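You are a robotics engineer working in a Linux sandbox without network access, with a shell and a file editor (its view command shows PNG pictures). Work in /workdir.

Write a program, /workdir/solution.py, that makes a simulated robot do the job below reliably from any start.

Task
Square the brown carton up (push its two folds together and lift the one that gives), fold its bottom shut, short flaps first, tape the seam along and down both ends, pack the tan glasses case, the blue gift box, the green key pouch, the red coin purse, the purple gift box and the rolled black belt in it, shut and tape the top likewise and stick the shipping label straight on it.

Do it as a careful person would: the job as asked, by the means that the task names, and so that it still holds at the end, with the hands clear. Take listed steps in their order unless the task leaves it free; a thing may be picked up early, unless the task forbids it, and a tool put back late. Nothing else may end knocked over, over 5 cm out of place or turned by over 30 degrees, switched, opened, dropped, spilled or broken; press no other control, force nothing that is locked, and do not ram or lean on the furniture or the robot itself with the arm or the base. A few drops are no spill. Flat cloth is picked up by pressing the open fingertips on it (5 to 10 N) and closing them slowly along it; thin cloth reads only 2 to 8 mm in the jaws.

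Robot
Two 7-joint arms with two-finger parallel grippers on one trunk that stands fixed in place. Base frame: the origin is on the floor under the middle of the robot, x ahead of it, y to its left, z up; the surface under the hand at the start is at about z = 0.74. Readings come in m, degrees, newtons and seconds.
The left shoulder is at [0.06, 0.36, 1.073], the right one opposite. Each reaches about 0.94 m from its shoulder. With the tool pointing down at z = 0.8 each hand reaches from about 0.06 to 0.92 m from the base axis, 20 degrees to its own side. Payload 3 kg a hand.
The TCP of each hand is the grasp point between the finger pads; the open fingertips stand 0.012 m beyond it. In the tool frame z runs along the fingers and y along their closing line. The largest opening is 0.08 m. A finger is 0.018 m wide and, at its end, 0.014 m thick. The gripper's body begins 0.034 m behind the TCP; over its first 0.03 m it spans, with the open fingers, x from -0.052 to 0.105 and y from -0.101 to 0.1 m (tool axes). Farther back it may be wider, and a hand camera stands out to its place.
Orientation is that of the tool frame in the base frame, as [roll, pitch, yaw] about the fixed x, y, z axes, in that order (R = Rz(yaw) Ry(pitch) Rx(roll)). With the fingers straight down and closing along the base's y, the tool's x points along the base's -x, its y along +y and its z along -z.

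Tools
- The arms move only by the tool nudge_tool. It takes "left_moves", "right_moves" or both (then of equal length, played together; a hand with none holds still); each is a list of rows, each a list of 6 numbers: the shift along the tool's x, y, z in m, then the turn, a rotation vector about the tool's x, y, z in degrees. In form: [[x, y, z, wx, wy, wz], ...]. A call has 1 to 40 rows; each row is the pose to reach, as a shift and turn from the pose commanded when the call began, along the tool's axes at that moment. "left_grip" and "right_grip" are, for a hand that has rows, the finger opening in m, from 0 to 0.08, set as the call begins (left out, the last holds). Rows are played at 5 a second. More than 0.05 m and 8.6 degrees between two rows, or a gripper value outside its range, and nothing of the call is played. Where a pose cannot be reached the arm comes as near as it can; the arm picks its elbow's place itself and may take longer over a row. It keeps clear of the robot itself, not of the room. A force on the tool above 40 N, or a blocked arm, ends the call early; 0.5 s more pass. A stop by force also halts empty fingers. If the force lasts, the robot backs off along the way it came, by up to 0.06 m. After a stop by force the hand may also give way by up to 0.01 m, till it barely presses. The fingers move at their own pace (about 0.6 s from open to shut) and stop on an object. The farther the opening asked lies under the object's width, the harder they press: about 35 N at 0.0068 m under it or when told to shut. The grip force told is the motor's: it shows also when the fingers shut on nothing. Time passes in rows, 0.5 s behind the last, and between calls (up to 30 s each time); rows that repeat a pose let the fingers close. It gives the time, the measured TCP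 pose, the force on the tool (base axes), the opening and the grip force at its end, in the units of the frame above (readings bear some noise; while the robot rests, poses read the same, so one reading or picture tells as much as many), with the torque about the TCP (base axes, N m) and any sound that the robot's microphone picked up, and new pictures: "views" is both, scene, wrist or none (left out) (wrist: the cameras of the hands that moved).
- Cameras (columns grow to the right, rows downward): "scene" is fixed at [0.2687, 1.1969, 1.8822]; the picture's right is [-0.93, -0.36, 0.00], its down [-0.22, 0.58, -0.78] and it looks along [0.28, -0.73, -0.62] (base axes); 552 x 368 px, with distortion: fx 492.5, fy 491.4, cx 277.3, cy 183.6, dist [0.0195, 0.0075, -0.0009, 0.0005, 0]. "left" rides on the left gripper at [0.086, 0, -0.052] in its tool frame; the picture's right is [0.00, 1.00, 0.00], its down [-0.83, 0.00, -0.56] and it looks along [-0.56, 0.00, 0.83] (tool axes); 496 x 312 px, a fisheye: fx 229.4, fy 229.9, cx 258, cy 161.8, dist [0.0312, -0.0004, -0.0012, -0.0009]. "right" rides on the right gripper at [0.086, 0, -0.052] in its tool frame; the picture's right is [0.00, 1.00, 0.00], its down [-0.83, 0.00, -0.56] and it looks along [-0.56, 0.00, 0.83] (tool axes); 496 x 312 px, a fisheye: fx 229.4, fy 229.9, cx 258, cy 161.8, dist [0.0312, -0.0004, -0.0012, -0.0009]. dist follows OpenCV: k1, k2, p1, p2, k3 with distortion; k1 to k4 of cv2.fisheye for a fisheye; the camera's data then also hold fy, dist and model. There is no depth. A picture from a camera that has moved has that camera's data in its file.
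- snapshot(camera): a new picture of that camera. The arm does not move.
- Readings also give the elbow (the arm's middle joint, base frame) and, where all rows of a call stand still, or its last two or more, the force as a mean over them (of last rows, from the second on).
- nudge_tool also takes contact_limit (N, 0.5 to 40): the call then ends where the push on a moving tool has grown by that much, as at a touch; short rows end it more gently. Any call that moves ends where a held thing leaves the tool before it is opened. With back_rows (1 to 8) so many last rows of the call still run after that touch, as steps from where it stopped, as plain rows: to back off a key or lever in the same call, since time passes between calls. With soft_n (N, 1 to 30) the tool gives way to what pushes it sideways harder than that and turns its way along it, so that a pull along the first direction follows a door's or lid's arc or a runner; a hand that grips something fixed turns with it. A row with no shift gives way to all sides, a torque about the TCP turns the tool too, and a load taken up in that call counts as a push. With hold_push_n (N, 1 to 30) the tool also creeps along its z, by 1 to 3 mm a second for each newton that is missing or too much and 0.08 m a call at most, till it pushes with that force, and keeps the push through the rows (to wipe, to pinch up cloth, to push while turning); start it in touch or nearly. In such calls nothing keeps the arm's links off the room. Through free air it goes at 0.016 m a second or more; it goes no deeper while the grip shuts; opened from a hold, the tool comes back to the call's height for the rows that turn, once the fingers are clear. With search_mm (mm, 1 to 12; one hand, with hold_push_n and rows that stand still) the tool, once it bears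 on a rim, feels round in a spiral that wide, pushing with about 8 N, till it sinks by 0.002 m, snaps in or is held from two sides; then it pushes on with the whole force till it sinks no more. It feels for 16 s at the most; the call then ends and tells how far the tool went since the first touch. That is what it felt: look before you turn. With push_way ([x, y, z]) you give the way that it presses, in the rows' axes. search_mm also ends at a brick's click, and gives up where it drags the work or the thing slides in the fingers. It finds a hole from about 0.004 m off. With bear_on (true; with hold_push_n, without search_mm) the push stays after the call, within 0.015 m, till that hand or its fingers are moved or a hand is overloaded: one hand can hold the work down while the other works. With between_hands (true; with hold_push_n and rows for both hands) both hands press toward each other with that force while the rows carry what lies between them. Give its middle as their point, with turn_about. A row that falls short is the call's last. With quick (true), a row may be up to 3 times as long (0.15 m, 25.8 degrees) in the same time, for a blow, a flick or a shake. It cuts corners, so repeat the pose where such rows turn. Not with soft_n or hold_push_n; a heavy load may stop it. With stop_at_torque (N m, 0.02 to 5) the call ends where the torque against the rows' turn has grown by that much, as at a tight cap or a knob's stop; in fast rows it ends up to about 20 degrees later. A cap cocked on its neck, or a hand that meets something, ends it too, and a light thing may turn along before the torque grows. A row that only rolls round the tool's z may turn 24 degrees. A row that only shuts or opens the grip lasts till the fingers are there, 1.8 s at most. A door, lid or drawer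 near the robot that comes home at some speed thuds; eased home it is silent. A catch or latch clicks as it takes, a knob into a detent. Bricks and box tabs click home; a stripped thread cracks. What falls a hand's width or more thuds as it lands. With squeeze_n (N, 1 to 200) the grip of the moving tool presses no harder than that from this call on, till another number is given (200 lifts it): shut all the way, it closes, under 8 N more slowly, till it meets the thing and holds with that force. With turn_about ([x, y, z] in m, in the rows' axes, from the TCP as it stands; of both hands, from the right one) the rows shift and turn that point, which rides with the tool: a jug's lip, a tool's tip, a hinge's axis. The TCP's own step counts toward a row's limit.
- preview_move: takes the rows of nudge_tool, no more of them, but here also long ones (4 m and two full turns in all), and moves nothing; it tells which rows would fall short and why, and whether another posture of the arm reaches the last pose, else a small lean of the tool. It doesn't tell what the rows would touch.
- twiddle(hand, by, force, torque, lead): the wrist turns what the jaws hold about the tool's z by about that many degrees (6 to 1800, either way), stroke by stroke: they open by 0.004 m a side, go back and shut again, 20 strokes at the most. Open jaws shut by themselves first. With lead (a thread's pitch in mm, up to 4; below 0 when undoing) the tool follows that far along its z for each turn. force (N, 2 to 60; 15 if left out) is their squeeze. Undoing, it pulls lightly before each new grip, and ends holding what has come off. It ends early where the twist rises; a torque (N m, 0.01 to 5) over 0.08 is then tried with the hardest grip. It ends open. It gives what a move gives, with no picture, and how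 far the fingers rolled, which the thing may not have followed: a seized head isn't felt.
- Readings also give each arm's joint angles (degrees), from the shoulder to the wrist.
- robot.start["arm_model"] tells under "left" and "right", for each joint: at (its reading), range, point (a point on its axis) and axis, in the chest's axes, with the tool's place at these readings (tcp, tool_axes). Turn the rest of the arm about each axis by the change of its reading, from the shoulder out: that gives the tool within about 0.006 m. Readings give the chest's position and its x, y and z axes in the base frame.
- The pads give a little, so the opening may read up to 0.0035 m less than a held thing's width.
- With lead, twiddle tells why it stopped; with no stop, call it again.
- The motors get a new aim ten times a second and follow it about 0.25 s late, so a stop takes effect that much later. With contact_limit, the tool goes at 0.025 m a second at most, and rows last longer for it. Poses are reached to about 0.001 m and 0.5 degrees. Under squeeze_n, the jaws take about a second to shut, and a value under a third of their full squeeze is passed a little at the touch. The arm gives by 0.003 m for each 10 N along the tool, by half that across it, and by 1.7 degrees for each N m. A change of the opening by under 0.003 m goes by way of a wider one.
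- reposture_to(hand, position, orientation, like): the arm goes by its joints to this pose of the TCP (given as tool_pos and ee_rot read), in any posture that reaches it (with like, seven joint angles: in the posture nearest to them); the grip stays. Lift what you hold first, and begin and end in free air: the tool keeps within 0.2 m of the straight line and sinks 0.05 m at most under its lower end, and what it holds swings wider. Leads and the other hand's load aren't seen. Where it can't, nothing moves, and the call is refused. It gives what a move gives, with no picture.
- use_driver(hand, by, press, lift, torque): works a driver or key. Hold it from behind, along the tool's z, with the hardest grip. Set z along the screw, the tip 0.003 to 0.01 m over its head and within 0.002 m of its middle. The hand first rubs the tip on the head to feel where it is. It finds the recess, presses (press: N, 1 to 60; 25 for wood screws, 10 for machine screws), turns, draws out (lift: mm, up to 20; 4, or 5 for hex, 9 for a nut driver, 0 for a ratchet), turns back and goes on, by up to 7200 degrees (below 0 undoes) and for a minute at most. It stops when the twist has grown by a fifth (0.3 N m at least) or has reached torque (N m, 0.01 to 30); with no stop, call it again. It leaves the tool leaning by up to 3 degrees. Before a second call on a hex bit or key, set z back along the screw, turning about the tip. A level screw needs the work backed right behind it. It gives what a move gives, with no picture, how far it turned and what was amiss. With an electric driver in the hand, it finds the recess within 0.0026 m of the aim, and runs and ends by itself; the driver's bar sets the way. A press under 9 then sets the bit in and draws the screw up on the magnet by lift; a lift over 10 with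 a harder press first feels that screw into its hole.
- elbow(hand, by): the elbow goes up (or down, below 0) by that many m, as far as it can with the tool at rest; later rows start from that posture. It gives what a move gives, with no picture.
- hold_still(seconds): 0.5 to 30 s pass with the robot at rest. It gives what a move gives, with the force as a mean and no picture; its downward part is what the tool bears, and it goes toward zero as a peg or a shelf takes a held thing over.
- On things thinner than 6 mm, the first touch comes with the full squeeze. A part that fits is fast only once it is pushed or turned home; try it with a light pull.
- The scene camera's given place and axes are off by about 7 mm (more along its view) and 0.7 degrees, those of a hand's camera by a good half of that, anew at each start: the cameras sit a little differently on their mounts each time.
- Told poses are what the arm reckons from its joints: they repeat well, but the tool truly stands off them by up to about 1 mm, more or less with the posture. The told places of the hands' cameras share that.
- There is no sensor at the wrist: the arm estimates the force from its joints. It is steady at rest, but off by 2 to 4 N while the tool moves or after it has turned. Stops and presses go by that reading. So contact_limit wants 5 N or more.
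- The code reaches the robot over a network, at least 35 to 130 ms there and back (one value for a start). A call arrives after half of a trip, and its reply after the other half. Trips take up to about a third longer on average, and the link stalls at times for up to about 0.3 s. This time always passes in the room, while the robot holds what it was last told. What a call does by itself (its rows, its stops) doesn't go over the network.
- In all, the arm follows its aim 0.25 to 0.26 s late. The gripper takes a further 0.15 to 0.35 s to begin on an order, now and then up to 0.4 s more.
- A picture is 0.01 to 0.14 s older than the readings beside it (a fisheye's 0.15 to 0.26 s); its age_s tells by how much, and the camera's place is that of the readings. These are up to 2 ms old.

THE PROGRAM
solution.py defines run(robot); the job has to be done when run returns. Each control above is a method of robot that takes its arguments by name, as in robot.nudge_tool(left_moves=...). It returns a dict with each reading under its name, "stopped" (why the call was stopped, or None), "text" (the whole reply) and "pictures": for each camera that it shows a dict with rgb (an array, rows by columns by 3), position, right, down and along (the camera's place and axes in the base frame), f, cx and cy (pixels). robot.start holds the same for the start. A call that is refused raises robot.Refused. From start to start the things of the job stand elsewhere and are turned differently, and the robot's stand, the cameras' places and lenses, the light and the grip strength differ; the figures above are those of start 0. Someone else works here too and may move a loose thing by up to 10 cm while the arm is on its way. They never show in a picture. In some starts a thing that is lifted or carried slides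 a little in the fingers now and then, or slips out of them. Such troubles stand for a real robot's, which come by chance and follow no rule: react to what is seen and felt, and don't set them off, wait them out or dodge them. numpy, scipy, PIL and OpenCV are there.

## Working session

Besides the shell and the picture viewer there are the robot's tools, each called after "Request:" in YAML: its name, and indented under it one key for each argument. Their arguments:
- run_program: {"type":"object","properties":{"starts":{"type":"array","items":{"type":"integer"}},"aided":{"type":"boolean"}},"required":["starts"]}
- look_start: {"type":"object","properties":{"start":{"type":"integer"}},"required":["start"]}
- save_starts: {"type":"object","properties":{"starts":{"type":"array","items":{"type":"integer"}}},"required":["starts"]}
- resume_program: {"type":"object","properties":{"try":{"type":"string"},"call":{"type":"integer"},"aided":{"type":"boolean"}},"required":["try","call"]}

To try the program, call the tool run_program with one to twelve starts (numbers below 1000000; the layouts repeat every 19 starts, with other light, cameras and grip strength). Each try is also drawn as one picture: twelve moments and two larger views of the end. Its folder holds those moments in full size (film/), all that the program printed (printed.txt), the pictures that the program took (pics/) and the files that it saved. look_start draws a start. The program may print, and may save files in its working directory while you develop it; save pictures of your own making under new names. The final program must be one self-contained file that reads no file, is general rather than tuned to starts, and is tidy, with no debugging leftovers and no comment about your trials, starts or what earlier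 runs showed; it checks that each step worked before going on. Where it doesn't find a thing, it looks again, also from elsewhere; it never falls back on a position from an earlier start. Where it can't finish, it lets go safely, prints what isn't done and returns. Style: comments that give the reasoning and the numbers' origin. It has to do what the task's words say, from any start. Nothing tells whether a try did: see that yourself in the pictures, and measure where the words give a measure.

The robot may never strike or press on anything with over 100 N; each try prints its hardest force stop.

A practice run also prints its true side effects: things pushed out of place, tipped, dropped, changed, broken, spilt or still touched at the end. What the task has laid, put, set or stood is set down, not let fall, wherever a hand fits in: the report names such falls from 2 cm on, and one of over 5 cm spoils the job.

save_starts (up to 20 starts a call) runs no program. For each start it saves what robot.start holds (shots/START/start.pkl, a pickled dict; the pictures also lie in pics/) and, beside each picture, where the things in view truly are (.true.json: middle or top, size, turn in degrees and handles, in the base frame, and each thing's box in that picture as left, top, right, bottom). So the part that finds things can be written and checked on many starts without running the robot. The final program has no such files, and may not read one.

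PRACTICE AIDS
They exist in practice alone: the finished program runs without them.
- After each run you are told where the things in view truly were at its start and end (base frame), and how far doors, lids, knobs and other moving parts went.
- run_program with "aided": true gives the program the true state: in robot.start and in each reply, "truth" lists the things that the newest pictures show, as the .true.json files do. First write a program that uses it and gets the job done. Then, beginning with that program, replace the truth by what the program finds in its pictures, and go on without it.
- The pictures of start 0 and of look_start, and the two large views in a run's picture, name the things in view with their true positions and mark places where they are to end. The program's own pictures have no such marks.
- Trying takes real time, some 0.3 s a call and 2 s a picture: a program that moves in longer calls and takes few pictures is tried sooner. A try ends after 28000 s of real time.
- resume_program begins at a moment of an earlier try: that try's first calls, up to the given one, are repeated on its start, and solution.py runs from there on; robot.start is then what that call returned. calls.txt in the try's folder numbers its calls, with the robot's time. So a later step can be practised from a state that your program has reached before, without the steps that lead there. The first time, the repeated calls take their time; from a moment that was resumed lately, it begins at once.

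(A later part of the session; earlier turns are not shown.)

```bash
cd /workdir; cat src/d_arms.py
```

```text
# ---------------------------------------------------------------------------- the arms

# The arm as robot.start["arm_model"] gives it, with all joints at zero. The elbow's lower limit
# is raised to 30 degrees, since the arm is fully stretched at 27.
JOINT_LIMITS = np.array([[-164, 164], [-99, 99], [-164, 164], [30, 174],
                         [-164, 164], [-33, 179], [-209, 119]], float)
SPARE = np.array([3, 3, 3, 3, 5, 6, 8])     # plans keep this far from the limits
LINKS = np.array([[0, 0, 0], [0, 0, 0], [0, 0, 0], [0.0825, 0, 0.316],
                  [-0.0825, 0, 0.384], [0, 0, 0], [-0.088, 0, 0]])
WRIST_TO_TCP = 0.207
ARM_RADIUS = 0.058
SHOULDER = {hand: np.array([0.06, 0.36 * SIDE[hand], 1.073]) for hand in HANDS}
# Each hand rests ahead of its shoulder, above the tallest the carton ever stands (0.272 m).
PARK = {hand: pose((0.56, 0.38 * SIDE[hand], 1.08), DOWN) for hand in HANDS}
PARK_JOINTS = np.array([0, -8, 0, 127, 0, 62, 0], float)


def forward(hand, joints):
    """The tool's pose, and the place and axis of each joint."""
    place, rotation, places, axes = SHOULDER[hand], np.eye(3), [], []
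    for index, angle in enumerate(np.radians(joints)):
        place = place + rotation @ LINKS[index]
        axis = Y if index % 2 else -SIDE[hand] * Z
        places.append(place)
        axes.append(rotation @ axis)
        rotation = rotation @ cv2.Rodrigues(axis * angle)[0]
    return pose(place + WRIST_TO_TCP * rotation[:, 2], rotation), np.array(places), np.array(axes)


def follow(hand, joints, path):
    """The joints along a path, by least joint motion as the robot does it; None if out of reach."""
    postures = []
    for goal in subdivide([forward(hand, joints)[0]] + list(path), 0.04, 8):
        for _ in range(15):
            tool, places, axes = forward(hand, joints)
            miss = np.r_[goal[:3, 3] - tool[:3, 3], 0.3 * turn_vector(goal[:3, :3] @ tool[:3, :3].T)]
            if abs(miss).max() < 3e-4:
                break
            jacobian = np.vstack([np.cross(axes, tool[:3, 3] - places).T, 0.3 * axes.T])
            change = jacobian.T @ np.linalg.solve(jacobian @ jacobian.T + 1e-4 * np.eye(6), miss)
            joints = np.clip(joints + np.degrees(change), JOINT_LIMITS[:, 0] + SPARE, JOINT_LIMITS[:, 1] - SPARE)
        else:
            return None
        postures.append(joints)
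    return postures


def subdivide(path, step, turn):
    """The poses after the first one, with more put in so that none is farther than step and turn."""
    poses = []
    for a, b in zip(path, path[1:]):
        count = steps_needed(a, b, step, turn)
        poses += [between(a, b, (i + 1) / count) for i in range(count)]
    return poses


def lean_and_twist(hand, tool, last_joint):
    """A tool's rotation as a twist about the vertical from DOWN, followed by a lean.

    Of the twists that differ by full turns, it is the one that suits this angle of the last joint.
    """
    axis = np.cross(-Z, tool[:3, 2])
    lean = axis / (np.linalg.norm(axis) + 1e-12) * np.arccos(np.clip(-tool[2, 2], -1, 1))
    upright = cv2.Rodrigues(-lean)[0] @ tool[:3, :3] @ DOWN
    ahead = tool[:3, 3] - SHOULDER[hand]
    expected = np.degrees(np.arctan2(ahead[1], ahead[0])) + SIDE[hand] * last_joint
    return lean, expected + wrap(np.degrees(np.arctan2(upright[1, 0], upright[0, 0])) - expected)


def swing(hand, joints, start, goal, count=8):
    """A straight way to the goal on which the wrist turns round the side that its range allows."""
    lean0, twist0 = lean_and_twist(hand, start, joints[6])
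    lean1, twist1 = lean_and_twist(hand, goal, JOINT_LIMITS[6].mean())
    return [pose(start[:3, 3] * (1 - s) + goal[:3, 3] * s,
                 cv2.Rodrigues(lean0 * (1 - s) + lean1 * s)[0] @ rot(Z, twist0 * (1 - s) + twist1 * s) @ DOWN)
            for s in np.linspace(0, 1, count + 1)[1:]]


def from_park(hand, path):
    """The joints along a path that is begun from the resting pose; None if out of reach."""
    arrival = follow(hand, PARK_JOINTS, swing(hand, PARK_JOINTS, PARK[hand], path[0]))
    return arrival and follow(hand, arrival[-1], path)


def hand_points(opening):
    """Points on the gripper's surface in the tool frame, measured in pictures of the other hand."""
    half = opening / 2
    fingers = [(x, side * y, z) for side in (1, -1) for x in (-FINGER_HALF_WIDTH, 0, FINGER_HALF_WIDTH)
               for y, z in ((half, TIP), (half + FINGER_THICKNESS, TIP), (half, -0.004),
                            (half + FINGER_THICKNESS, -0.004), (half + 0.025, -0.020))]
    body = product((-0.02, 0.02), np.linspace(-0.1, 0.1, 13), (-0.034, -0.1))
    housing = product((-0.053,), (-0.025, 0, 0.025), (-0.045, -0.08))
    camera = [(x, y, z) for y in (-0.016, 0.016) for x, z in ((0.06, -0.05), (0.105, -0.047), (0.115, -0.064))]
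    wrist = [(x, y, -0.13) for x, y in disc(0, 0, 0.044)[::2]]
    return np.array([*fingers, *body, *housing, *camera, *wrist])


def arm_points(hand, joints):
    """Points on the axis of the wrist and the near half of the forearm."""
    _, places, _ = forward(hand, joints)
    return np.array([places[6]] + [places[5] + s * (places[3] - places[5]) for s in (0, 0.2, 0.4)])


class Slipped(Trouble):
    """What a hand held has left its fingers."""


class Arms:
    """Moves the hands to poses in the base frame, and keeps the newest readings."""

    def __init__(self, robot):
        self.robot, self.reply = robot, robot.start
        self.aim = {hand: self.tool(hand) for hand in HANDS}
        self.sounds = ""
        self.escaping = False   # on the way out of a trouble it does not matter if a pose is not quite reached
        self.trail = []         # the rows since the hands were last in free air, with the fingers' openings

    def tool(self, hand):
        turn = Rotation.from_euler("xyz", self.reply[f"{hand}_ee_rot"], degrees=True)
        return pose(self.reply[f"{hand}_tool_pos"], turn.as_matrix())

    def joints(self, hand):
        return np.array(self.reply[f"{hand}_joint angles"], float)

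    def force(self, hand):
        return np.array(self.reply.get(f"{hand}_mean force", self.reply[f"{hand}_wrist_force"]), float)

    def opening(self, hand):
        return self.reply[f"{hand}_grip_width"]

    def hears(self, sound):
        """Whether this sound was heard since the last time of asking."""
        sounds, self.sounds = self.sounds, ""
        return sound in sounds

    def move(self, paths, step=0.04, turn=7, grip=None, rest=0, **options):
        """Take each hand through its poses, the hands in step; rest is a count of still rows at the end.

        Gives True if a contact_limit ended the move. Any other stop raises Trouble.
        """
        paths = {hand: [self.aim[hand]] + (path if isinstance(path, list) else [path])
                 for hand, path in paths.items()}
        rows = []
        for index in range(max(map(len, paths.values())) - 1):
            legs = {hand: (path + [path[-1]] * (index + 1))[index:index + 2] for hand, path in paths.items()}
            count = max(steps_needed(a, b, step, turn) for a, b in legs.values())
            rows += [{hand: between(a, b, (i + 1) / count) for hand, (a, b) in legs.items()} for i in range(count)]
        rows += rows[-1:] * rest
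        if grip is not None:
            options.update({f"{hand}_grip": float(grip) for hand in paths})
        return any(self.play(rows[first:first + 40], options) for first in range(0, len(rows), 40))

    def land(self, goals):
        """Straight to poses that bear on something; the last 8 mm go slowly, as a quick touch peaks above 40 N."""
        paths = {}
        for hand, goal in goals.items():
            length = max(apart(self.aim[hand], goal)[0], 0.008)
            paths[hand] = [between(goal, self.aim[hand], left / length) for left in sweep(0.008, 0, 0.002)]
        self.move(paths, step=0.015)

    def play(self, rows, options):
        """One call of nudge_tool, whose rows count from the pose that was last commanded."""
        moves = {}
        for hand in rows[0]:
            steps = [inverse(self.aim[hand]) @ row[hand] for row in rows]
            moves[f"{hand}_moves"] = [np.r_[s[:3, 3], np.degrees(turn_vector(s[:3, :3]))].tolist() for s in steps]
        before = {hand: self.aim[hand] for hand in rows[0]}
        openings = {f"{hand}_grip": min(self.opening(hand), 0.08) for hand in before if f"{hand}_grip" in options}
        self.reply = self.robot.nudge_tool(**moves, **options)
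        self.sounds += str(self.reply.get("heard") or "")
        stopped, short = self.reply["stopped"], "out of reach" in self.reply["text"]
        for hand in rows[0]:
            self.aim[hand] = self.tool(hand) if stopped or short else rows[-1][hand]
        came_to = np.argmin([sum(np.dot(apart(row[hand], self.aim[hand]), (1, 0.002)) for hand in row) for row in rows])
        self.trail.append(([before] + rows[:came_to], openings))
        if stopped and "left the tool" in stopped:
            raise Slipped("the load slipped out of the fingers")
        if short and not self.escaping:
            raise Trouble("a hand could not reach its pose")
        if stopped and "changed by as much" not in stopped:
            raise Trouble(f"a move was stopped: {stopped}")
        return bool(stopped)

    def retrace(self):
        """Go back the way the hands came, which is known to be free."""
        for rows, openings in self.trail[::-1]:
            self.play(rows[::-1], openings)
        self.trail = []

    def grip(self, hand, opening, squeeze=200):
        """Set the fingers and wait for them; gives the opening that they come to."""
        self.move({hand: self.aim[hand]}, grip=opening, squeeze_n=squeeze)
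        return self.opening(hand)

    def wait(self, seconds):
        for part in np.diff(sweep(0, seconds, 30)):
            self.reply = self.robot.hold_still(seconds=float(part))

    def settle(self, hand):
        """In free air a hand is where it is aimed; this clears what a stop under load left unsure."""
        self.aim[hand], self.trail = self.tool(hand), []

    def straighten(self, hand):
        """Bring a parked arm's elbow back to the posture that all plans begin with."""
        if abs(self.joints(hand) - PARK_JOINTS).max() > 12:
            self.reply = self.robot.reposture_to(hand=hand, position=PARK[hand][:3, 3].tolist(),
                                                 orientation=[180, 0, 180], like=PARK_JOINTS.tolist())
            self.settle(hand)
```

```bash
cd /workdir; cat src/c_vision.py src/e_motions.py
```

```text
# ---------------------------------------------------------------------------- vision

# Colours as (log red/green, log blue/green, log brightness), each less the table's own value,
# which takes out a camera's cast and exposure. They are medians over pictures of the things.
PALETTE = [
    ("table", 0.00, 0.00, 0.0), ("table", 0.03, 0.00, -0.6), ("wall", -0.35, -0.17, -0.1),
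    ("card", 0.54, -0.31, 0.1), ("card", 0.57, -0.33, -0.7), ("beige", 0.44, -0.17, -0.3),
    ("tan", 0.70, -0.48, 0.0), ("tape", 0.71, -0.65, -0.2),
    ("red", 1.15, -0.09, -0.3), ("red", 0.90, -0.07, -0.5),
    ("blue", 0.03, 0.42, -0.5), ("blue", 0.15, 0.27, -0.2),
    ("green", -0.02, -0.24, -0.4), ("green", 0.00, -0.18, -0.9),
    ("purple", 0.60, 0.45, -0.4), ("purple", 0.55, 0.25, 0.0),
    ("dark", 0.38, -0.03, -0.6), ("dark", 0.30, 0.06, -1.1),
    ("grey", 0.33, 0.01, 0.1), ("white", 0.33, 0.02, 0.6),
]
COLOUR_NAMES = np.array([entry[0] for entry in PALETTE])
COLOUR_VALUES = np.array([entry[1:] for entry in PALETTE], np.float32)
COLOUR_WEIGHTS = np.float32([1, 1, 0.25])   # shadows change brightness four times as much as hue
MAP_STEP = 0.004
MAP_X = np.arange(0.36, 1.10, MAP_STEP)     # the part of the room that the arms can reach
MAP_Y = np.arange(-0.90, 0.90, MAP_STEP)
MOUNT_SPREAD = np.array([0.004] * 3 + [np.radians(0.4)] * 3)    # as stated for a hand camera


def sample(image, pixels):
    pixels = pixels.astype(np.float32)
    return cv2.remap(image, pixels[..., 0], pixels[..., 1], cv2.INTER_LINEAR)


def cast(points, eye, z):
    """Where the rays from the eye through these points meet the level z."""
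    return eye[:2] + (points[:, :2] - eye[:2]) * ((eye[2] - z) / (eye[2] - points[:, 2:]))


class View:
    """A picture of a hand camera, its pixels sorted by colour."""

    def __init__(self, picture, hand, tool, opening, mounts):
        self.picture, self.hand, self.mounts = picture, hand, mounts
        self.told = pose(picture["position"],
                         np.column_stack([picture[axis] for axis in ("right", "down", "along")]))
        self.rgb = cv2.GaussianBlur(np.float32(picture["rgb"]), (0, 0), 0.8)
        self.open = self.beside_fingers(tool, opening)
        log = np.log(self.rgb + 8)
        tones = np.dstack([log[..., 0] - log[..., 1], log[..., 2] - log[..., 1], log.mean(2)])
        tones -= self.table_tone(tones)
        misfit = [(((tones - value) * COLOUR_WEIGHTS) ** 2).sum(2) for value in COLOUR_VALUES]
        self.colour = np.argmin(misfit, 0)

    def beside_fingers(self, tool, opening):
        """1 where the picture shows the room: inside the lens's circle and off the fingers."""
        clear = np.uint8(self.rgb.max(2) > 7)
        for side, (z0, z1, inner, outer) in product((1, -1), ((-0.012, 0.014, -0.003, 0.017),
                                                              (-0.045, -0.012, 0.002, 0.029))):
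            finger = prism(rectangle(-0.011, 0.011, side * (opening / 2 + inner),
                                     side * (opening / 2 + outer)), z0, z1)
            corners = self.project(apply(tool, finger.reshape(-1, 3)))
            cv2.fillConvexPoly(clear, cv2.convexHull(np.int32(corners)), 0)
        return np.float32(clear)

    def table_tone(self, tones):
        """The table is the blue-green surface in front of the robot; the walls are a purer green."""
        grid = np.stack(np.meshgrid(np.arange(0.55, 1.0, 0.01), np.arange(-0.7, 0.7, 0.01), [TABLE]), -1)
        pixels = self.project(grid[:, :, 0])
        seen = sample(tones, pixels)[sample(self.open, pixels) > 0.99]
        teal = seen[(seen[:, 0] < -0.17) & (seen[:, 0] > -0.5) & (abs(seen[:, 1] + 0.04) < 0.13)]
        return np.median(teal, 0) if len(teal) > 20 else np.float32([-0.33, -0.05, 4.77])

    def camera(self):
        error = self.mounts[self.hand]
        return self.told @ pose(error[:3], cv2.Rodrigues(error[3:])[0])

    def project(self, points):
        """Pixels of base-frame points, by OpenCV's fisheye model."""
        local = apply(inverse(self.camera()), points)
        radius = np.hypot(local[..., 0], local[..., 1]) + 1e-12
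        angle = np.minimum(np.arctan2(radius, local[..., 2]), 1.5)
        bent = angle * np.polyval(list(self.picture["dist"])[::-1] + [1], angle ** 2) / radius
        p = self.picture
        return local[..., :2] * bent[..., None] * [p["f"], p["fy"]] + [p["cx"], p["cy"]]

    def trust(self, points):
        """How much this view counts for these points: the steeper it looks at them, the less is hidden."""
        ray = points - self.camera()[:3, 3]
        return (ray[..., 2] / np.linalg.norm(ray, axis=-1)) ** 6

    def mask(self, colours):
        return np.float32(np.isin(COLOUR_NAMES, colours)[self.colour])

    def share(self, colours, points):
        """The share of the visible ones among these points that show one of the colours."""
        pixels = self.project(points)[None]
        visible = sample(self.open, pixels)
        return float((sample(self.mask(colours), pixels) * visible).sum() / max(visible.sum(), 1))

    def outline(self, shape, place):
        """The shape's sample points that lie on its outline, their pixels and outward normals."""
        eye = self.camera()[:3, 3]
        world = apply(place, shape.points)
        flat = cast(world, eye, TABLE)
        along = cast(apply(place, shape.points + 0.001 * shape.tangents), eye, TABLE) - flat
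        across = along[:, ::-1] * [1, -1] / (np.linalg.norm(along, axis=1, keepdims=True) + 1e-12)
        hulls = [ConvexHull(cast(apply(place, part.reshape(-1, 3)), eye, TABLE), qhull_options="QJ").equations
                 for part in shape.parts]

        def outside(offset):
            probe = flat + offset * across
            return np.all([(probe @ h[:, :2].T + h[:, 2]).max(1) > 0 for h in hulls], 0)

        way = 1.0 * (outside(0.0004) & outside(0.01)) - (outside(-0.0004) & outside(-0.01))
        keep = way != 0
        pixels, ahead, beyond = (
            self.project(np.column_stack([spot, np.full(len(spot), TABLE)])[keep])
            for spot in (flat, flat + along, flat + 0.001 * way[:, None] * across))
        normals = (ahead - pixels)[:, ::-1] * [1, -1]
        normals *= (np.sign((normals * (beyond - pixels)).sum(1))
                    / (np.linalg.norm(normals, axis=1) + 1e-12))[:, None]
        return shape.points[keep], pixels, normals

    def edges(self, shape, place, reach):
        """Look up to reach pixels across the outline for the step out of the shape's colours.

        Gives the points that found one, its pixels, the normals, and how many points were in view.
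        """
        points, pixels, normals = self.outline(shape, place)
        reach = round(reach * max(1, 0.25 / apart(self.told, place)[0]))       # at least 1 mm for each pixel asked
        offsets = np.arange(-reach - 3, reach + 3.1, 0.5)
        lines = pixels[:, None] + offsets[:, None] * normals[:, None]
        rgb, own, clear = (sample(image, lines) for image in (self.rgb, self.mask(shape.colours), self.open))

        def moved(values, by):
            return values[:, 6 + by:len(offsets) - 6 + by]

        # The colours 2 to 3 pixels to either side say which step is meant; its steepest place
        # says where it is, whatever the blur.
        gate = (np.maximum(moved(own, -4), moved(own, -6)) * (1 - np.maximum(moved(own, 4), moved(own, 6)))
                * moved(clear, -6) * moved(clear, 6))
        before, slope, after = (np.linalg.norm(moved(rgb, k + 1) - moved(rgb, k - 1), axis=2) for k in (-1, 0, 1))
        centre = offsets[6:-6]
        score = (gate > 0.5) * (slope >= before) * (slope >= after) * slope / (1 + (centre / reach) ** 2)
        rows, best = np.arange(len(points)), score.argmax(1)
        a, b, c = before[rows, best], slope[rows, best], after[rows, best]
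        offset = centre[best] + 0.25 * (a - c) / np.minimum(a - 2 * b + c, -1e-6)
        found = score[rows, best] > 2
        in_view = int((clear[:, len(offsets) // 2] > 0.99).sum())
        return points[found], (pixels + offset[:, None] * normals)[found], normals[found], in_view


def colour_map(views, colours, heights=(0,)):
    """A map of the table: how much each cell shows these colours at all these heights, and whether it is seen.

    With the heights of a thing's foot and top, just its ground plan is left of its outline.
    """
    grid = np.stack(np.meshgrid(np.add(heights, TABLE), MAP_X, MAP_Y, indexing="ij"), -1)[..., [1, 2, 0]]
    total, weights = 0, 0
    for view in views:
        mask = view.mask(colours)
        if "table" not in colours:      # print, studs and what is seen through the open carton belong to the thing
            mask = np.float32(binary_fill_holes(mask))
        layers = [view.project(layer) for layer in grid]
        own, seen = (np.min([sample(image, pixels) for pixels in layers], 0) for image in (mask, view.open))
        weight = seen * view.trust(grid[0])
        total, weights = total + weight * own, weights + weight
    return np.float32(total / (weights + 1e-9)), np.float32(weights > 1e-4)


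def search(views, shape, yaws, allowed, on_table=False):
    """Slide the shape's ground plan over the colour map. Gives (score, pose) for each yaw, the best first.

    The inside should have the shape's colours, and a 12 mm band around it should not; with
    on_table the band should show the table. The score is 1 at most.
    """
    own, seen = colour_map(views, shape.colours, shape.heights)
    foreign = own + 0.4 * (seen - colour_map(views, ["table"], shape.heights[-1:])[0]) if on_table else own

    def mean(image, kernel):
        total, count = (cv2.filter2D(i, -1, kernel, borderType=cv2.BORDER_CONSTANT) for i in (image, seen))
        return total / np.maximum(count, 0.7 * kernel.sum())

    found = []
    for yaw in yaws:
        corners = [apply(level(0, 0, yaw), part.reshape(-1, 3))[:, 1::-1] / MAP_STEP
                   for part in shape.parts if part[..., 2].min() < 0.08]       # flaps are no part of the ground plan
        half = int(max(abs(c).max() for c in corners)) + 6
        inside = np.zeros((2 * half + 1,) * 2, np.float32)
        for c in corners:
            cv2.fillConvexPoly(inside, cv2.convexHull(np.int32(np.round(c + half))), 1)
        band = cv2.dilate(inside, np.ones((9, 9))) - cv2.dilate(inside, np.ones((3, 3)))
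        score = np.where(allowed, mean(own, inside) - mean(foreign, band), -9)
        i, j = np.unravel_index(score.argmax(), score.shape)
        found.append((float(score[i, j]), level(MAP_X[i], MAP_Y[j], yaw)))
    return sorted(found, key=lambda option: -option[0])


def fit(views, things, reaches=(8, 4, 2), calibrate=False):
    """Move each (shape, pose) on its level until its outline lies on the edges in the views.

    With calibrate, the errors of the cameras' mounts are fitted too; views with differently turned
    hands tell them apart from the things' places. Gives the poses, and for each the share of its
    visible outline that found an edge.
    """
    shapes, places = zip(*things)
    mounts = views[0].mounts
    for reach in reaches:
        matches = [(view, k, *view.edges(shape, places[k], reach))
                   for view in views for k, shape in enumerate(shapes)]

        def moved(values):
            if calibrate:
                mounts.update(zip(HANDS, values[-12:].reshape(2, 6) * MOUNT_SPREAD))
            return [place @ level(*values[3 * k:3 * k + 3] * [0.001, 0.001, 1], 0)
                    for k, place in enumerate(places)]

        def misses(values):
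            now = moved(values)
            pixels = [((view.project(apply(now[k], points)) - found) * normals).sum(1)
                      for view, k, points, found, normals, _ in matches]
            return np.concatenate(pixels + [0.05 * values[:3 * len(places)], 2 * values[3 * len(places):]])

        start = np.zeros(3 * len(places))
        if calibrate:
            start = np.concatenate([start] + [mounts[hand] / MOUNT_SPREAD for hand in HANDS])
        places = moved(least_squares(misses, start, loss="soft_l1", f_scale=reach / 5, max_nfev=25).x)
    counts = np.zeros((len(places), 2))
    for view, k, points, _, _, in_view in matches:
        counts[k] += view.trust(places[k][:3, 3]) * np.array([len(points), in_view])
    return places, counts[:, 0] / np.maximum(counts[:, 1], 0.5)

# ---------------------------------------------------------------------------- the hands' poses
# Each function gives tool poses in the frame of the thing that is worked on.

def pressing_flat(hand, depth):
    """Open fingertips on the flat carton's walls, whose top slopes from 14 to 8 mm toward the left."""
    height = 0.014 if hand == "right" else 0.011
    return at((0, SIDE[hand] * 0.11, height - depth), rot(Z, -90 * SIDE[hand]) @ DOWN)


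def pushing_left_fold(angle, preload):
    """The fingers' sides against the low fold, while the short walls stand at this angle.

    They begin flush with the card's edges: a push on an outer corner would lock the carton shut.
    """
    rotation = rot(X, np.interp(angle, [10, 40], [-3.5, -10])) @ rot(Z, -90) @ DOWN
    fold = FOLD - WIDTH * (1 - cos(angle)) / 2
    heel, tip, *housing = np.array([[FINGER_HALF_WIDTH, 0, TIP], [-FINGER_HALF_WIDTH, 0, TIP],
                                    [-0.052, 0, -0.05], [-0.052, 0, -0.1]]) @ rotation.T
    height = 0.001 - heel[2]
    # As the wall gets steep it meets the gripper's housing, which then does the pushing.
    y = max([fold - tip[1]] + [fold - (height + p[2] - BOARD) * cos(angle) / sin(angle) - p[1] for p in housing])
    return pose((0, y - preload, height), rotation)


def lifting_right_fold(angle, preload):
    """The outer fingertip on the short wall's edge, close to the high fold's crease.

    As the fold opens, its two edges form a notch that keeps the fingertip. The hand leans so that
    the inner finger clears the top wall, and rests on it in the end.
    """
    foot = pose((0, WIDTH * (1 + cos(angle)) / 2 - FOLD, BOARD), rot(X, -angle))
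    return at(apply(foot, (0, preload - WIDTH, -0.0015)),
              rot(X, np.interp(angle, [60, 88], [8, 3])) @ DOWN, (0, -0.04, TIP))


def bending_walls(angle, depth):
    """Past square: the inner fingertip presses on the top wall and carries it along. The hand leans for reach."""
    rotation = rot(X, np.interp(angle, [90, 110], [2, -2])) @ rot(Y, np.interp(angle, [90, 131], [0, -18])) @ DOWN
    spot = (-FINGER_HALF_WIDTH, 0.08 - LENGTH / 2 - WIDTH * cos(angle), 2 * BOARD + WIDTH * sin(angle) - depth)
    return at(spot, rotation, (FINGER_HALF_WIDTH, 0.04, TIP))


def clamping(hand, reach, up, roll, lean=0):
    """Fingertips against a wall that is reach from the carton's middle, the hand pointing inward.

    With roll 0 the fingers close along x; lean raises the wrist, about the fingertips' upper edge.
    """
    side, edge = SIDE[hand], FINGER_HALF_WIDTH * np.sign(lean)
    inward = np.column_stack([Z, -side * X, -side * Y])
    return pose((0, 0, up), rot(Y, roll)) @ at((0, side * reach, edge), inward @ rot(Y, -lean), (edge, 0, TIP))


def on_flap(hinge, angle, radius, proud):
    """(outward, up) of a place on a flap that is folded inward by angle, proud of its mid-plane."""
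    return hinge - radius * sin(angle) + proud * cos(angle), radius * cos(angle) + proud * sin(angle)


def folding_short(hand, angle):
    """The inner finger folds a short flap. The frame is at the creases' height, the seam along y.

    The gripper with its camera is as deep as the carton is wide; 27 mm ahead of the middle it
    passes between the long flaps. Up to 90 degrees the fingertip's outer edge bears, then its inner.
    """
    side = SIDE[hand]
    out, up = on_flap(END - BOARD / 2, angle, 0.055, 0.003)
    if angle < 0:
        out, up = END + 0.001 - FLAP * sin(angle), 0.055
    out += np.interp(angle, [90, 110], [FINGER_THICKNESS, 0])
    return at((0.027, side * out, up), DOWN, (0, -side * 0.04, TIP))


def folding_long(hand, angle):
    """Both fingertips fold a long flap. The frame is at the creases' height, the seam along x."""
    side = SIDE[hand]
    out, up = on_flap(FLANK - BOARD / 2, angle, 0.055, 0.003)
    if angle < 0:
        out, up = FLANK + 0.001 - FLAP * sin(angle), 0.055
    edge = FINGER_HALF_WIDTH * np.sign(angle - 62)
    return at((0, side * out, up), rot(X, -25 * side) @ rot(Z, -90 * side) @ DOWN, (edge, 0, TIP))


def spreading_long(hand, angle):
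    """From inside, the fingers' sides draw a long flap outward by this angle."""
    side = SIDE[hand]
    out, up = on_flap(FLANK - BOARD / 2, -angle, 0.065, -BOARD / 2)
    return at((0, side * out, up), rot(X, -10 * side) @ rot(Z, -90 * side) @ DOWN, (FINGER_HALF_WIDTH, 0, TIP))


def spreading_short(hand, angle):
    """Astride a short flap, the inner finger draws it outward by this angle."""
    side = SIDE[hand]
    out, up = on_flap(END - BOARD / 2, -angle, 0.065, -BOARD / 2)
    return at((0, side * out, up), DOWN, (0, -side * 0.03, TIP))


# The left hand holds the shut long flaps: first astride the seam, then from the side, off the tape.
HOLD_ASTRIDE = at((-0.06, 0, 0), rot(Y, -15) @ DOWN)
HOLD_ASIDE = at((0.03, 0.065, -0.003), rot(X, -35) @ rot(Z, -90) @ DOWN, (FINGER_HALF_WIDTH, 0, TIP))
ROLLER = np.array([-0.170, -0.034, 0])      # the roller's axle in the frame of the hand that holds the gun
ROLLER_RADIUS = 0.0125


def taping(x, z, lean):
    """The gun's roller over the seam. With lean 0 the handle is upright; below 0 it leans to the robot."""
    return at((x, 0, z), rot(Z, 90) @ rot(X, lean) @ np.column_stack([Z, -Y, X]), ROLLER)


# Leaning by 15 degrees, and 8 mm ahead of the middle, the gripper just fits down into the carton.
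PACK_LEAN, PACK_AHEAD = 15, 0.008


def grasping(item, turn, lean=PACK_LEAN, ahead=PACK_AHEAD):
    """The fingers shut across the item, ahead of its middle; with a lean above 0 the camera's side is raised."""
    return level(0, 0, turn, 0) @ pose((ahead, 0, item.grip_height), rot(Y, lean) @ DOWN)


def inside(y, height, tilt=0):
    """The hand in the carton. The frame is on its floor, the seam along y."""
    return pose((PACK_AHEAD, y, height), rot(X, tilt) @ rot(Y, PACK_LEAN) @ DOWN)


# The label bends like three stiff thirds; the first stands out over the feeder's edge. Any flatter
# than this pitch, the wrist runs out of range and the gripper's body meets the carton's top.
TAB, TAB_PITCH, TAB_HELD = LABEL_LENGTH / 3, 55, 0.018


def pinching_tab(bend=TAB_PITCH):
    """(tool, opening) with the tab's end on the lower pad, while the tab is bent up by this angle.

    The frame is at the middle of the flat label. The tab is flush with the pads when they meet.
    """
    opening = 2 * TAB * sin(TAB_PITCH - bend)
    end = (-TAB / 2 - TAB * cos(bend), 0, TAB * sin(bend))
    return at(end, rot(Y, TAB_PITCH - 90) @ rot(Z, -90) @ DOWN, (0, -opening / 2, TIP - TAB_HELD)), opening


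def laying_label(angle, room):
    """The held label's far end stays in place, room above the frame, while the rest sinks from this angle."""
    return shift(2 * TAB * (1 - cos(angle)), 0, 2 * TAB * sin(angle) + room) @ pinching_tab()[0]


def holding_label(height):
    """The right fingertips over the label's far third; the hand leans away from the left one."""
    return at((TAB, 0, height), rot(Z, 135) @ rot(Y, -25) @ DOWN, (FINGER_HALF_WIDTH, 0, TIP))
```

```bash
cd /workdir; cat src/f_plan.py src/g_bench.py
```

```text
# ---------------------------------------------------------------------------- planning

class Solid:
    """The room that a thing takes, as blocks (x0, x1, y0, y1, z0, z1, radius of the upright edges)."""

    def __init__(self, *blocks):
        blocks = np.array(blocks, float)
        self.centres = (blocks[:, 0:6:2] + blocks[:, 1:6:2]) / 2
        self.halves = (blocks[:, 1:6:2] - blocks[:, 0:6:2]) / 2
        self.radii = blocks[:, 6]
        rims = []
        for centre, half, radius in zip(self.centres, self.halves, self.radii):
            ring = rounded(*2 * half[:2], radius + 1e-6)
            for a, b in zip(ring, np.roll(ring, 1, 0)):
                count = int(np.linalg.norm(b - a) / 0.012 + 0.9)
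                rims += [centre + np.r_[a + (b - a) * i / count, 0] for i in range(count)]
        self.rim = np.array(rims)

    def distance(self, place, points):
        beyond = abs(apply(inverse(place), points)[:, None] - self.centres) - self.halves
        flat = beyond[..., :2] + self.radii[:, None]
        flat = np.linalg.norm(np.maximum(flat, 0), axis=2) + np.minimum(flat.max(2), 0) - self.radii
        both = np.stack([flat, beyond[..., 2]], 2)
        return (np.linalg.norm(np.maximum(both, 0), axis=2) + np.minimum(both.max(2), 0)).min()


def centred(half_x, half_y, z0, z1, radius=0.0):
    return -half_x, half_x, -half_y, half_y, z0, z1, radius


SOLIDS = {
    GUN: Solid((-0.122, 0.008, -0.011, 0.011, 0, 0.045, 0), (0.016, 0.126, -0.029, 0.081, 0, 0.058, 0.055),
               (0.098, 0.188, -0.047, 0.01, 0, 0.056, 0.012), (-0.022, 0.038, 0.03, 0.047, 0, 0.008, 0)),
    LABEL: Solid((-0.034, 0.086, -0.06, 0.06, 0, FEEDER_HEIGHT, 0), (-0.06, 0, -0.04, 0.04, 0.04, 0.078, 0)),
    **{name: Solid(centred(item.length / 2, item.width / 2, 0, item.height, item.width / 2 * item.round))
       for name, item in ITEMS.items()}}
FLAT_SOLID = Solid(centred(FLAP_END, FOLD, 0, 0.014))
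SQUARING_ROOM = Solid(centred(FLAP_END, FOLD, 0, 0.05), centred(0.04, FOLD + 0.03, 0, 0.05))
ELBOW_ROOM = Solid(centred(0.07, 0.07, 0, 0.05, 0.07))      # round an item that a hand is to get at
TURNING_RADIUS = np.hypot(END, FLANK)
TURNING_ROOM = Solid(centred(TURNING_RADIUS, TURNING_RADIUS, 0, 0.05, TURNING_RADIUS))

# The height of the walls' middle: on the open top flaps, and on the shut bottom.
ON_FLAPS, ON_BOTTOM = FLAP_END, LONG_CREASE + 0.001
FLOOR = 2 * BOARD
SPREAD = -33                # flaps that were bent out by 70 degrees rest here


def standing(middle, short=None, long=None):
    """The shape and the solid of the standing carton, for these angles of its upper flaps."""
    top = middle + LONG_CREASE
    blocks = [centred(END, FLANK, 0, top + (BOARD if long is None else FLAP))]
    if SPREAD in np.ravel(long):
        blocks.append(centred(LENGTH / 2, FLANK + 0.05, top + 0.03, top + 0.075))
    if short == SPREAD:
        blocks.append(centred(END + 0.05, WIDTH / 2, top + 0.03, top + 0.075))
    return box_shape(middle, short, long), Solid(*blocks)


def lying(angle):
    return tube_shape(angle), Solid(centred(FLAP_END, END + 0.02, 0, 2 * FLANK))


def clearance(points, obstacles):
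    """The least distance of the points from the (solid, pose) pairs."""
    return min([solid.distance(place, points) for solid, place in obstacles], default=1.0)


def gap(solid, place, obstacles):
    """The least distance of a solid from the obstacles; below 0 where one is in the other."""
    return min([min(other.distance(there, apply(place, solid.rim)), solid.distance(place, apply(there, other.rim)))
                for other, there in obstacles], default=1.0)


def swept(poses, points):
    return np.vstack([apply(tool, points) for tool in poses])


def things(places, names):
    return [(SOLIDS[name], places[name]) for name in names if name in places]


def station_at(y):
    """Where the carton is taped. Only near this line can the right arm both reach the far wall with
    the gun upright and fold up enough for the near one; it follows from the arm's joint ranges."""
    left = max(y, 0)
    return level(0.645 - 0.15 * left, y, -12 + 35 * left)


def across(station):
    """The carton bottom up with its seam along y, so that each hand has a short flap."""
    return level(0.645, station[1, 3], -90)


def packing_place(station):
    """The same for the top; on the left it is brought near enough for the right hand to reach into it."""
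    y = min(station[1, 3], 0.1)
    return level(0.645 - 0.45 * max(y, 0), y, -90)


def plan_station(places):
    """The station nearest the middle with room to turn the carton over and to reach gun and label."""
    fixed, carton, options = things(places, (GUN, LABEL)), standing(ON_FLAPS)[1], []
    fetching = swept([places[GUN] @ pose((0, 0, GUN_GRIP_HEIGHT), DOWN),
                      places[LABEL] @ shift(-0.02, 0, FEEDER_HEIGHT) @ pinching_tab(0)[0]], hand_points(0.06))
    for y in np.arange(-0.08, 0.165, 0.01):
        station = station_at(y)
        clamps = [station @ shift(z=ON_BOTTOM) @ clamping(hand, FLANK + room, 0.01, 0, 30)
                  for hand in HANDS for room in (0, 0.02)]
        room = min(gap(TURNING_ROOM, station, fixed), clearance(swept(clamps, hand_points(0.07)), fixed),
                   carton.distance(station, fetching),
                   *(gap(carton, between(place(station), station, share), fixed)
                     for place in (across, packing_place) for share in (0, 0.3, 0.6)))
        crowd = sum(gap(TURNING_ROOM, station, [item]) < 0.015 for item in things(places, ITEMS))
        options.append((abs(y) + 0.05 * crowd + 20 * max(0, 0.02 - room), y))
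    return station_at(min(options)[1])


def plan_drag(places):
    """A way for the flat carton to a place near the table's edge with room for the fingers at both folds.

    The gun and the feeder must not be touched; items cost extra, as they have to be moved first.
    """
    start, fixed, loose = places[CARTON], things(places, (GUN, LABEL)), things(places, ITEMS)
    hands = np.vstack([swept([pushing_left_fold(2, -0.01)], hand_points(0.04)),
                       swept([lifting_right_fold(2, -0.01)], hand_points(0.08)),
                       swept([shift(z=FLANK) @ clamping(hand, END + 0.025, 0.05, -55) for hand in HANDS],
                             hand_points(0.035))])
    goals = []
    for y, yaw in product(start[1, 3] + np.arange(-0.08, 0.085, 0.01), range(-15, 16, 5)):
        goal = level(0.615, y, yaw)
        room = min(gap(SQUARING_ROOM, goal, fixed), clearance(apply(goal, hands), fixed))
        crowd = sum(gap(SQUARING_ROOM, goal, [item]) < 0.01 for item in loose)
        goals.append((0.3 * abs(y - start[1, 3]) + 0.002 * abs(yaw) + 0.05 * crowd + 20 * max(0, 0.015 - room), goal))
    goal = min(goals, key=lambda option: option[0])[1]
    ways = []
    for dx, dy, share in product((0, 0.03), np.arange(-0.03, 0.035, 0.01), (0, 0.5, 1)):
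        via = pose(between(start, goal, 0.5)[:3, 3] + [dx, dy, 0], between(start, goal, share)[:3, :3])
        way = subdivide([start, via, goal], 0.015, 4)
        squeeze = max(0.006 - gap(FLAT_SOLID, place, fixed) for place in way)
        crowd = sum(gap(*item, [(FLAT_SOLID, place) for place in way]) < 0.003 for item in loose)
        ways.append((dx + abs(dy) + 0.02 * abs(share - 0.5) + 0.05 * crowd + 30 * max(0, squeeze), way))
    return min(ways, key=lambda option: option[0])[1]


APPROACH = shift(z=-0.07)       # from here the hand camera looks straight at what is to be gripped
UP = shift(z=0.07)
JAW_ROOM = 0.018                # the fingers open this much wider than the thing


def can_work(hand, tool, opening, obstacles):
    """Whether the hand can come to this pose, with 6 mm to spare all round."""
    flange = tool[:3, 3] - WRIST_TO_TCP * tool[:3, 2] - SHOULDER[hand]
    along = flange @ tool[:3, 2]
    if np.hypot(along, np.sqrt(flange @ flange - along ** 2) - 0.088) > 0.713:     # upper arm and forearm
        return False
    points = swept([tool, tool @ shift(z=-0.03), tool @ APPROACH, shift(z=0.03) @ tool, UP @ tool], hand_points(opening))
    if points[:, 2].min() < TABLE + 0.002 or clearance(points, obstacles) < 0.006:
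        return False
    postures = from_park(hand, [tool @ APPROACH, tool])
    return bool(postures) and clearance(arm_points(hand, postures[-1]), obstacles) > ARM_RADIUS


def hands_for(place):
    """The hands that may reach a place, the nearer first."""
    return sorted((hand for hand in HANDS if SIDE[hand] * place[1, 3] > -0.2),
                  key=lambda hand: -SIDE[hand] * place[1, 3])


def turns_for(place, spacing):
    """The ways the hand can be turned on a thing, those with the camera toward the robot first."""
    return sorted(range(0, 360, spacing), key=lambda turn: -(place @ level(0, 0, turn, 0))[0, 0])


class Hold(NamedTuple):
    """A hand on an item: the tool in the item's frame, the fingers' opening before they take hold,
    and the width that they then shut on (0 where they only press on its top)."""
    hand: str
    tool: np.ndarray
    opening: float
    width: float = 0.0

    def works(self, place, obstacles):
        return can_work(self.hand, place @ self.tool, self.opening, obstacles)


def packing_hold(name, place, obstacles):
    """A grasp with which the item can go straight into the carton, or None."""
    item = ITEMS[name]
    holds = (Hold(hand, grasping(item, turn), item.width + JAW_ROOM, item.width)
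             for hand, turn in product(hands_for(place), turns_for(place, 15 if item.round else 180)))
    return next((hold for hold in holds if hold.works(place, obstacles)), None)


def carrying_holds(name, place):
    """Grasps that only have to move the item, the most upright first."""
    item = ITEMS[name]
    spacing = 30 if item.round else 90 if item.length < 0.072 else 180
    for lean, hand, turn in product((0, 10, -10, 20, -20, 30, 38), hands_for(place), turns_for(place, spacing)):
        width = item.length if turn % 180 else item.width
        yield Hold(hand, grasping(item, turn, lean, 0), min(0.08, width + JAW_ROOM), width)


def sliding_holds(name, place):
    """Fingertips on the middle of the item's top. A leaning hand reaches up to 0.1 m farther."""
    tips = prism(rectangle(-FINGER_HALF_WIDTH, FINGER_HALF_WIDTH, -0.016, 0.016), TIP, TIP)[0]
    leans = [(0, 0), *product((15, 25, 33, 40, 46), range(0, 360, 20))]
    for (lean, toward), hand, turn in product(leans, hands_for(place), turns_for(np.eye(4), 15)):
        rotation = rot(Z, toward) @ rot(Y, lean) @ rot(Z, turn) @ DOWN
        heights = tips @ rotation[2]
        lowest = tips[heights < heights.min() + 0.001].mean(0)
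        yield Hold(hand, inverse(place) @ at(place[:3, 3] + ITEMS[name].height * Z, rotation, lowest), 0.004)


def plan_shift(name, place, obstacles, reserved, bare):
    """(hold, goal) that brings an item to where it can be packed from, or at least picked up; or None.

    The first of the reserved rooms is that of the open carton. Sliding is tried before carrying,
    as the fingers then need no room beside the item.
    """
    solid = SOLIDS[name]

    def on_table(spot):
        cells = np.int32((apply(spot, solid.rim)[:, :2] - [MAP_X[0], MAP_Y[0]]) / MAP_STEP)
        return bare[tuple(np.clip(cells, 0, np.array(bare.shape) - 1).T)].all()

    def ready(spot, margin):
        rim = apply(spot, solid.rim)
        return (on_table(spot) and clearance(rim, obstacles) > margin and clearance(rim, reserved) > 0.02
                and all(packing_hold(name, shift(*error) @ spot, obstacles + reserved[:1])
                        for error in ((0.008, 0.006), (0.008, -0.006))))

    least = min(gap(solid, place, obstacles) - 0.001, 0.008)
    slides = []
    for heading in range(0, 360, 15):
        for distance in np.arange(0.01, 0.2, 0.01):
            spot = shift(distance * cos(heading), distance * sin(heading)) @ place
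            if not on_table(spot) or gap(solid, spot, obstacles) < least:
                break
            slides.append(spot)
    spots = [level(x, y, yaw) for x, y, yaw in
             product(np.arange(0.58, 0.85, 0.02), place[1, 3] + np.arange(-0.4, 0.41, 0.02), range(0, 360, 30))]
    for options in (slides, spots):
        options.sort(key=lambda spot: np.dot(apart(spot, place), (1, 0.0005)))
    presses, grasps = (list(islice((hold for hold in holds(name, place) if hold.works(place, obstacles)), 4))
                       for holds in (sliding_holds, carrying_holds))

    def graspable(spot):
        return any(hold.works(spot, obstacles) and hold.works(shift(0.01) @ spot, obstacles)
                   for hold in carrying_holds(name, spot))

    for holds, goals, good in ((presses, slides, lambda spot: ready(spot, 0.03)),
                               (grasps, spots, lambda spot: ready(spot, 0.035)),
                               (presses, slides, lambda spot: ready(spot, 0.008)),
                               ([] if grasps else presses, slides, graspable)):
        for goal in filter(good, goals if holds else []):
            for hold in holds:
                passed = [goal] if hold.width else subdivide([place, goal], 0.025, 90)[::-1]
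                if all(hold.works(spot, obstacles) for spot in passed):
                    return hold, goal
    return None


def plan_toppling(name, place, obstacles):
    """(hold, goal) that draws the top of an upright item sideways, toward more room, until it tips over."""
    def room(way):
        landing = apply(place, [(0, way * ITEMS[name].height, 0.01)])
        return min(clearance(landing, obstacles), landing[0, 0] - 0.55, 0.04) - 0.01 * landing[0, 0]

    goal = place @ shift(y=max((1, -1), key=room) * (ITEMS[name].width + 0.01))
    for hold in sliding_holds(name, place):
        if hold.works(place, obstacles) and hold.works(goal, obstacles):
            return hold, goal
    raise Trouble(f"the fingers cannot get at the {name}")


def plan_next_shift(name, places, carton, reserved, bare):
    """(item, hold, goal) of the next move toward freeing this item: its own, or else a neighbour's."""
    def around(*absent):
        return things(places, [other for other in SOLIDS if other not in absent]) + [carton]

    plan = plan_shift(name, places[name], around(name), reserved, bare)
    if plan:
        return name, *plan
    neighbours = [other for other in ITEMS if other in places and other != name]
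    for other in sorted(neighbours, key=lambda other: apart(places[other], places[name])[0])[:2]:
        wish = plan_shift(name, places[name], around(name, other), reserved, bare)
        if wish:
            lane = [(ELBOW_ROOM, between(places[name], wish[1], share)) for share in (0, 0.5, 1)]
            plan = plan_shift(other, places[other], around(other), reserved + lane, bare)
            if plan:
                return other, *plan
    return None


# ---------------------------------------------------------------------------- looking and travelling

def viewpoint(x, y, yaw, z=1.08):
    return pose((x, y, z), rot(Z, yaw) @ rot(Y, -8) @ DOWN)


# Pairs of poses for the left and the right hand. The first three cover the table, and with their
# different turns they calibrate the cameras; the others serve if something is not found.
SURVEY = [(viewpoint(0.55, 0.50, 0), viewpoint(0.55, -0.06, 0)),
          (viewpoint(0.55, 0.14, 0), viewpoint(0.55, -0.42, 0)),
          (viewpoint(0.72, 0.33, -100), viewpoint(0.72, -0.24, 100)),
          (viewpoint(0.68, 0.30, 60, 1.12), viewpoint(0.68, -0.20, -60, 1.12)),
          (viewpoint(0.72, 0.58, -45, 1.12), viewpoint(0.72, -0.48, 45, 1.12))]
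SHAPES = {GUN: GUN_SHAPE, LABEL: LABEL_SHAPE, **{name: item.shape for name, item in ITEMS.items()}}
# The share of its outline that must meet an edge: a thing in plain view has 0.8 to 1, a wrong match about 0.4.
FOUND, CLEAR = 0.55, 0.75
MOVED_AT_MOST = 0.13        # someone else may move a thing by 0.1 m


def yaw_of(place):
    return np.degrees(np.arctan2(place[1, 0], place[0, 0]))


class Bench:
    """Knows where the things on the table are, and takes the hands past them."""

    def __init__(self, robot):
        self.arms = Arms(robot)
        self.mounts = {hand: np.zeros(6) for hand in HANDS}
        self.places = {}
        self.carton_shape, self.carton_solid = FLAT_SHAPE, FLAT_SOLID
        self.bare = None

    def shape(self, name):
        return self.carton_shape if name == CARTON else SHAPES[name]

    def obstacles(self, *absent):
        carton = [(self.carton_solid, self.places[CARTON])] if CARTON in self.places else []
        return things(self.places, [name for name in SOLIDS if name not in absent]) + carton

    def route(self, hand, goal, load):
        """Up, across and down, as low as the things allow, so that a load has not far to fall."""
        start, points = self.arms.aim[hand], np.vstack([hand_points(0.08), *load])
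        for height in np.arange(0.82, 1.3, 0.03):
            ends = [shift(z=max(0, height - tool[2, 3])) @ tool for tool in (start, goal)]
            way = [ends[0]] + swing(hand, self.arms.joints(hand), *ends)
            passed = swept(subdivide(way, 0.02, 10), points)
            if passed[:, 2].min() > TABLE + 0.015 and clearance(passed, self.obstacles()) > 0.018:
                break
        return way + [goal]

    def travel(self, goals, load=(), step=0.048, turn=8.4, **options):
        """Through free air to these poses; load holds points of what is carried, in the tool frame."""
        routes = {hand: self.route(hand, goal, load) for hand, goal in goals.items()}
        self.arms.move(routes, step, turn, rest=2, **options)       # pictures are 0.26 s old
        for hand in goals:
            self.arms.settle(hand)

    def park(self, *hands):
        away = {hand: PARK[hand] for hand in hands if np.dot(apart(self.arms.aim[hand], PARK[hand]), (100, 1)) > 3}
        if away:
            self.travel(away, grip=0.08)
        for hand in hands:
            self.arms.straighten(hand)

    def look(self, *hands):
        return [View(self.arms.robot.snapshot(camera=hand)["pictures"][hand], hand,
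                     self.arms.tool(hand), self.arms.opening(hand), self.mounts) for hand in hands]

    def find(self, name, views, near=None):
        """(support, pose) of the best match for a thing, anywhere or near a pose; support 0 if there is none."""
        if name in ITEMS:
            yaws = [0] if ITEMS[name].round else np.arange(-90, 90, 15)
        elif near is not None:
            yaws = yaw_of(near) + np.arange(-36, 37, 6)
        else:
            yaws = np.arange(-180, 180, 8) if name == GUN else np.arange(-90, 90, 5)
        allowed = near is None or np.hypot(MAP_X[:, None] - near[0, 3], MAP_Y - near[1, 3]) < MOVED_AT_MOST
        best, tried = (0, None), []
        for score, coarse in search(views, self.shape(name), yaws, allowed, name in ITEMS):
            if score > 0.25 and best[0] < CLEAR and all(np.dot(apart(coarse, other), (1, 0.001)) > 0.025 for other in tried):
                tried.append(coarse)
                (place,), (support,) = fit(views, [(self.shape(name), coarse)], (16, 8, 4, 2) if name == CARTON else (8, 4, 2))
                best = max(best, (support, place), key=lambda option: option[0])
        return best

    def overview(self):
        """Ever more views of the whole table."""
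        views = []
        for count, poses in enumerate(SURVEY, 1):
            self.travel(dict(zip(HANDS, poses)), grip=0.08)
            views += self.look(*HANDS)
            if count >= 3:
                yield views

    def survey(self, names):
        """Look over the whole table for these things, from more places until all are seen clearly."""
        for views in self.overview():
            found = {name: self.find(name, views, None if name in ITEMS else self.places.get(name)) for name in names}
            if not self.places:     # the first look, before which the cameras' mounts are not known
                seen = {name: (self.shape(name), place) for name, (support, place) in found.items() if support}
                if seen:
                    fit(views, seen.values(), (12, 5, 2), calibrate=True)
                found = {name: self.find(name, views) for name in names}
            if all(support > CLEAR for support, _ in found.values()):
                break
        missing = [name for name in names if found[name][0] < FOUND]
        if missing:
            raise Trouble("not seen on the table: " + ", ".join(missing))
        self.places.update({name: place for name, (_, place) in found.items()})
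        return views

    def map_table(self, views):
        """Where an item may be put: seen as table, or only hidden by one of the known things."""
        table = colour_map(views, ["table"])[0] > 0.5
        table = cv2.morphologyEx(np.uint8(table), cv2.MORPH_OPEN, np.ones((7, 7))) > 0
        rows, columns = np.flatnonzero(table.sum(1) > 60), np.flatnonzero(table.sum(0) > 40)
        top = np.zeros_like(table)
        top[rows[0] + 3:rows[-1], columns[0] + 5:columns[-1] - 5] = True       # 12 to 20 mm off the edges
        hidden = np.zeros(table.shape, np.uint8)
        for solid, place in self.obstacles():
            cells = (apply(place, solid.rim)[:, :2] - [MAP_X[0], MAP_Y[0]]) / MAP_STEP
            cv2.fillConvexPoly(hidden, cv2.convexHull(np.int32(cells[:, ::-1])), 1)
        self.bare = top & (table | (cv2.dilate(hidden, np.ones((21, 21))) > 0))
        self.bare |= cv2.dilate(hidden, np.ones((5, 5))).astype(bool) & (MAP_X >= MAP_X[rows[0]])[:, None]

    def locate(self, name, views):
        """Update a thing's place from close views. Gives how far it was off, or None if it is not seen."""
        known, shape = self.places[name], self.shape(name)
        (place,), (support,) = fit(views, [(shape, known)], (12, 5, 2))
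        if support < CLEAR:
            support, place = max((support, place), self.find(name, views, known), key=lambda option: option[0])
        if support < FOUND:
            return None
        if name in ITEMS and ITEMS[name].round:
            place[:3, :3] = known[:3, :3]
        self.places[name] = place
        return np.dot(apart(place, known), (1, 0.001))

    def visit(self, name, viewpoints, **options):
        """Look at a thing from poses that are given in its frame, until they see it where it is thought to be."""
        for _ in range(4):
            self.travel({hand: self.places[name] @ tool for hand, tool in viewpoints.items()}, **options)
            off = self.locate(name, self.look(*viewpoints))
            if off is None:
                self.survey([name])
            elif off < 0.04:
                return
        raise Trouble(f"the {name} is not seen clearly")

    def watch_carton(self):
        """Both hands look down on the carton from its two sides, so that all its outline is in view."""
        height = max(0.30, (self.carton_solid.centres + self.carton_solid.halves)[:, 2].max() + 0.14)
        square = inverse(self.places[CARTON]) @ level(*self.places[CARTON][:2, 3], 0)
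        self.visit(CARTON, {hand: square @ pose((-0.03, 0.19 * SIDE[hand], height), rot(Z, -80 * SIDE[hand]) @ DOWN)
                            for hand in HANDS}, grip=0.08)
```

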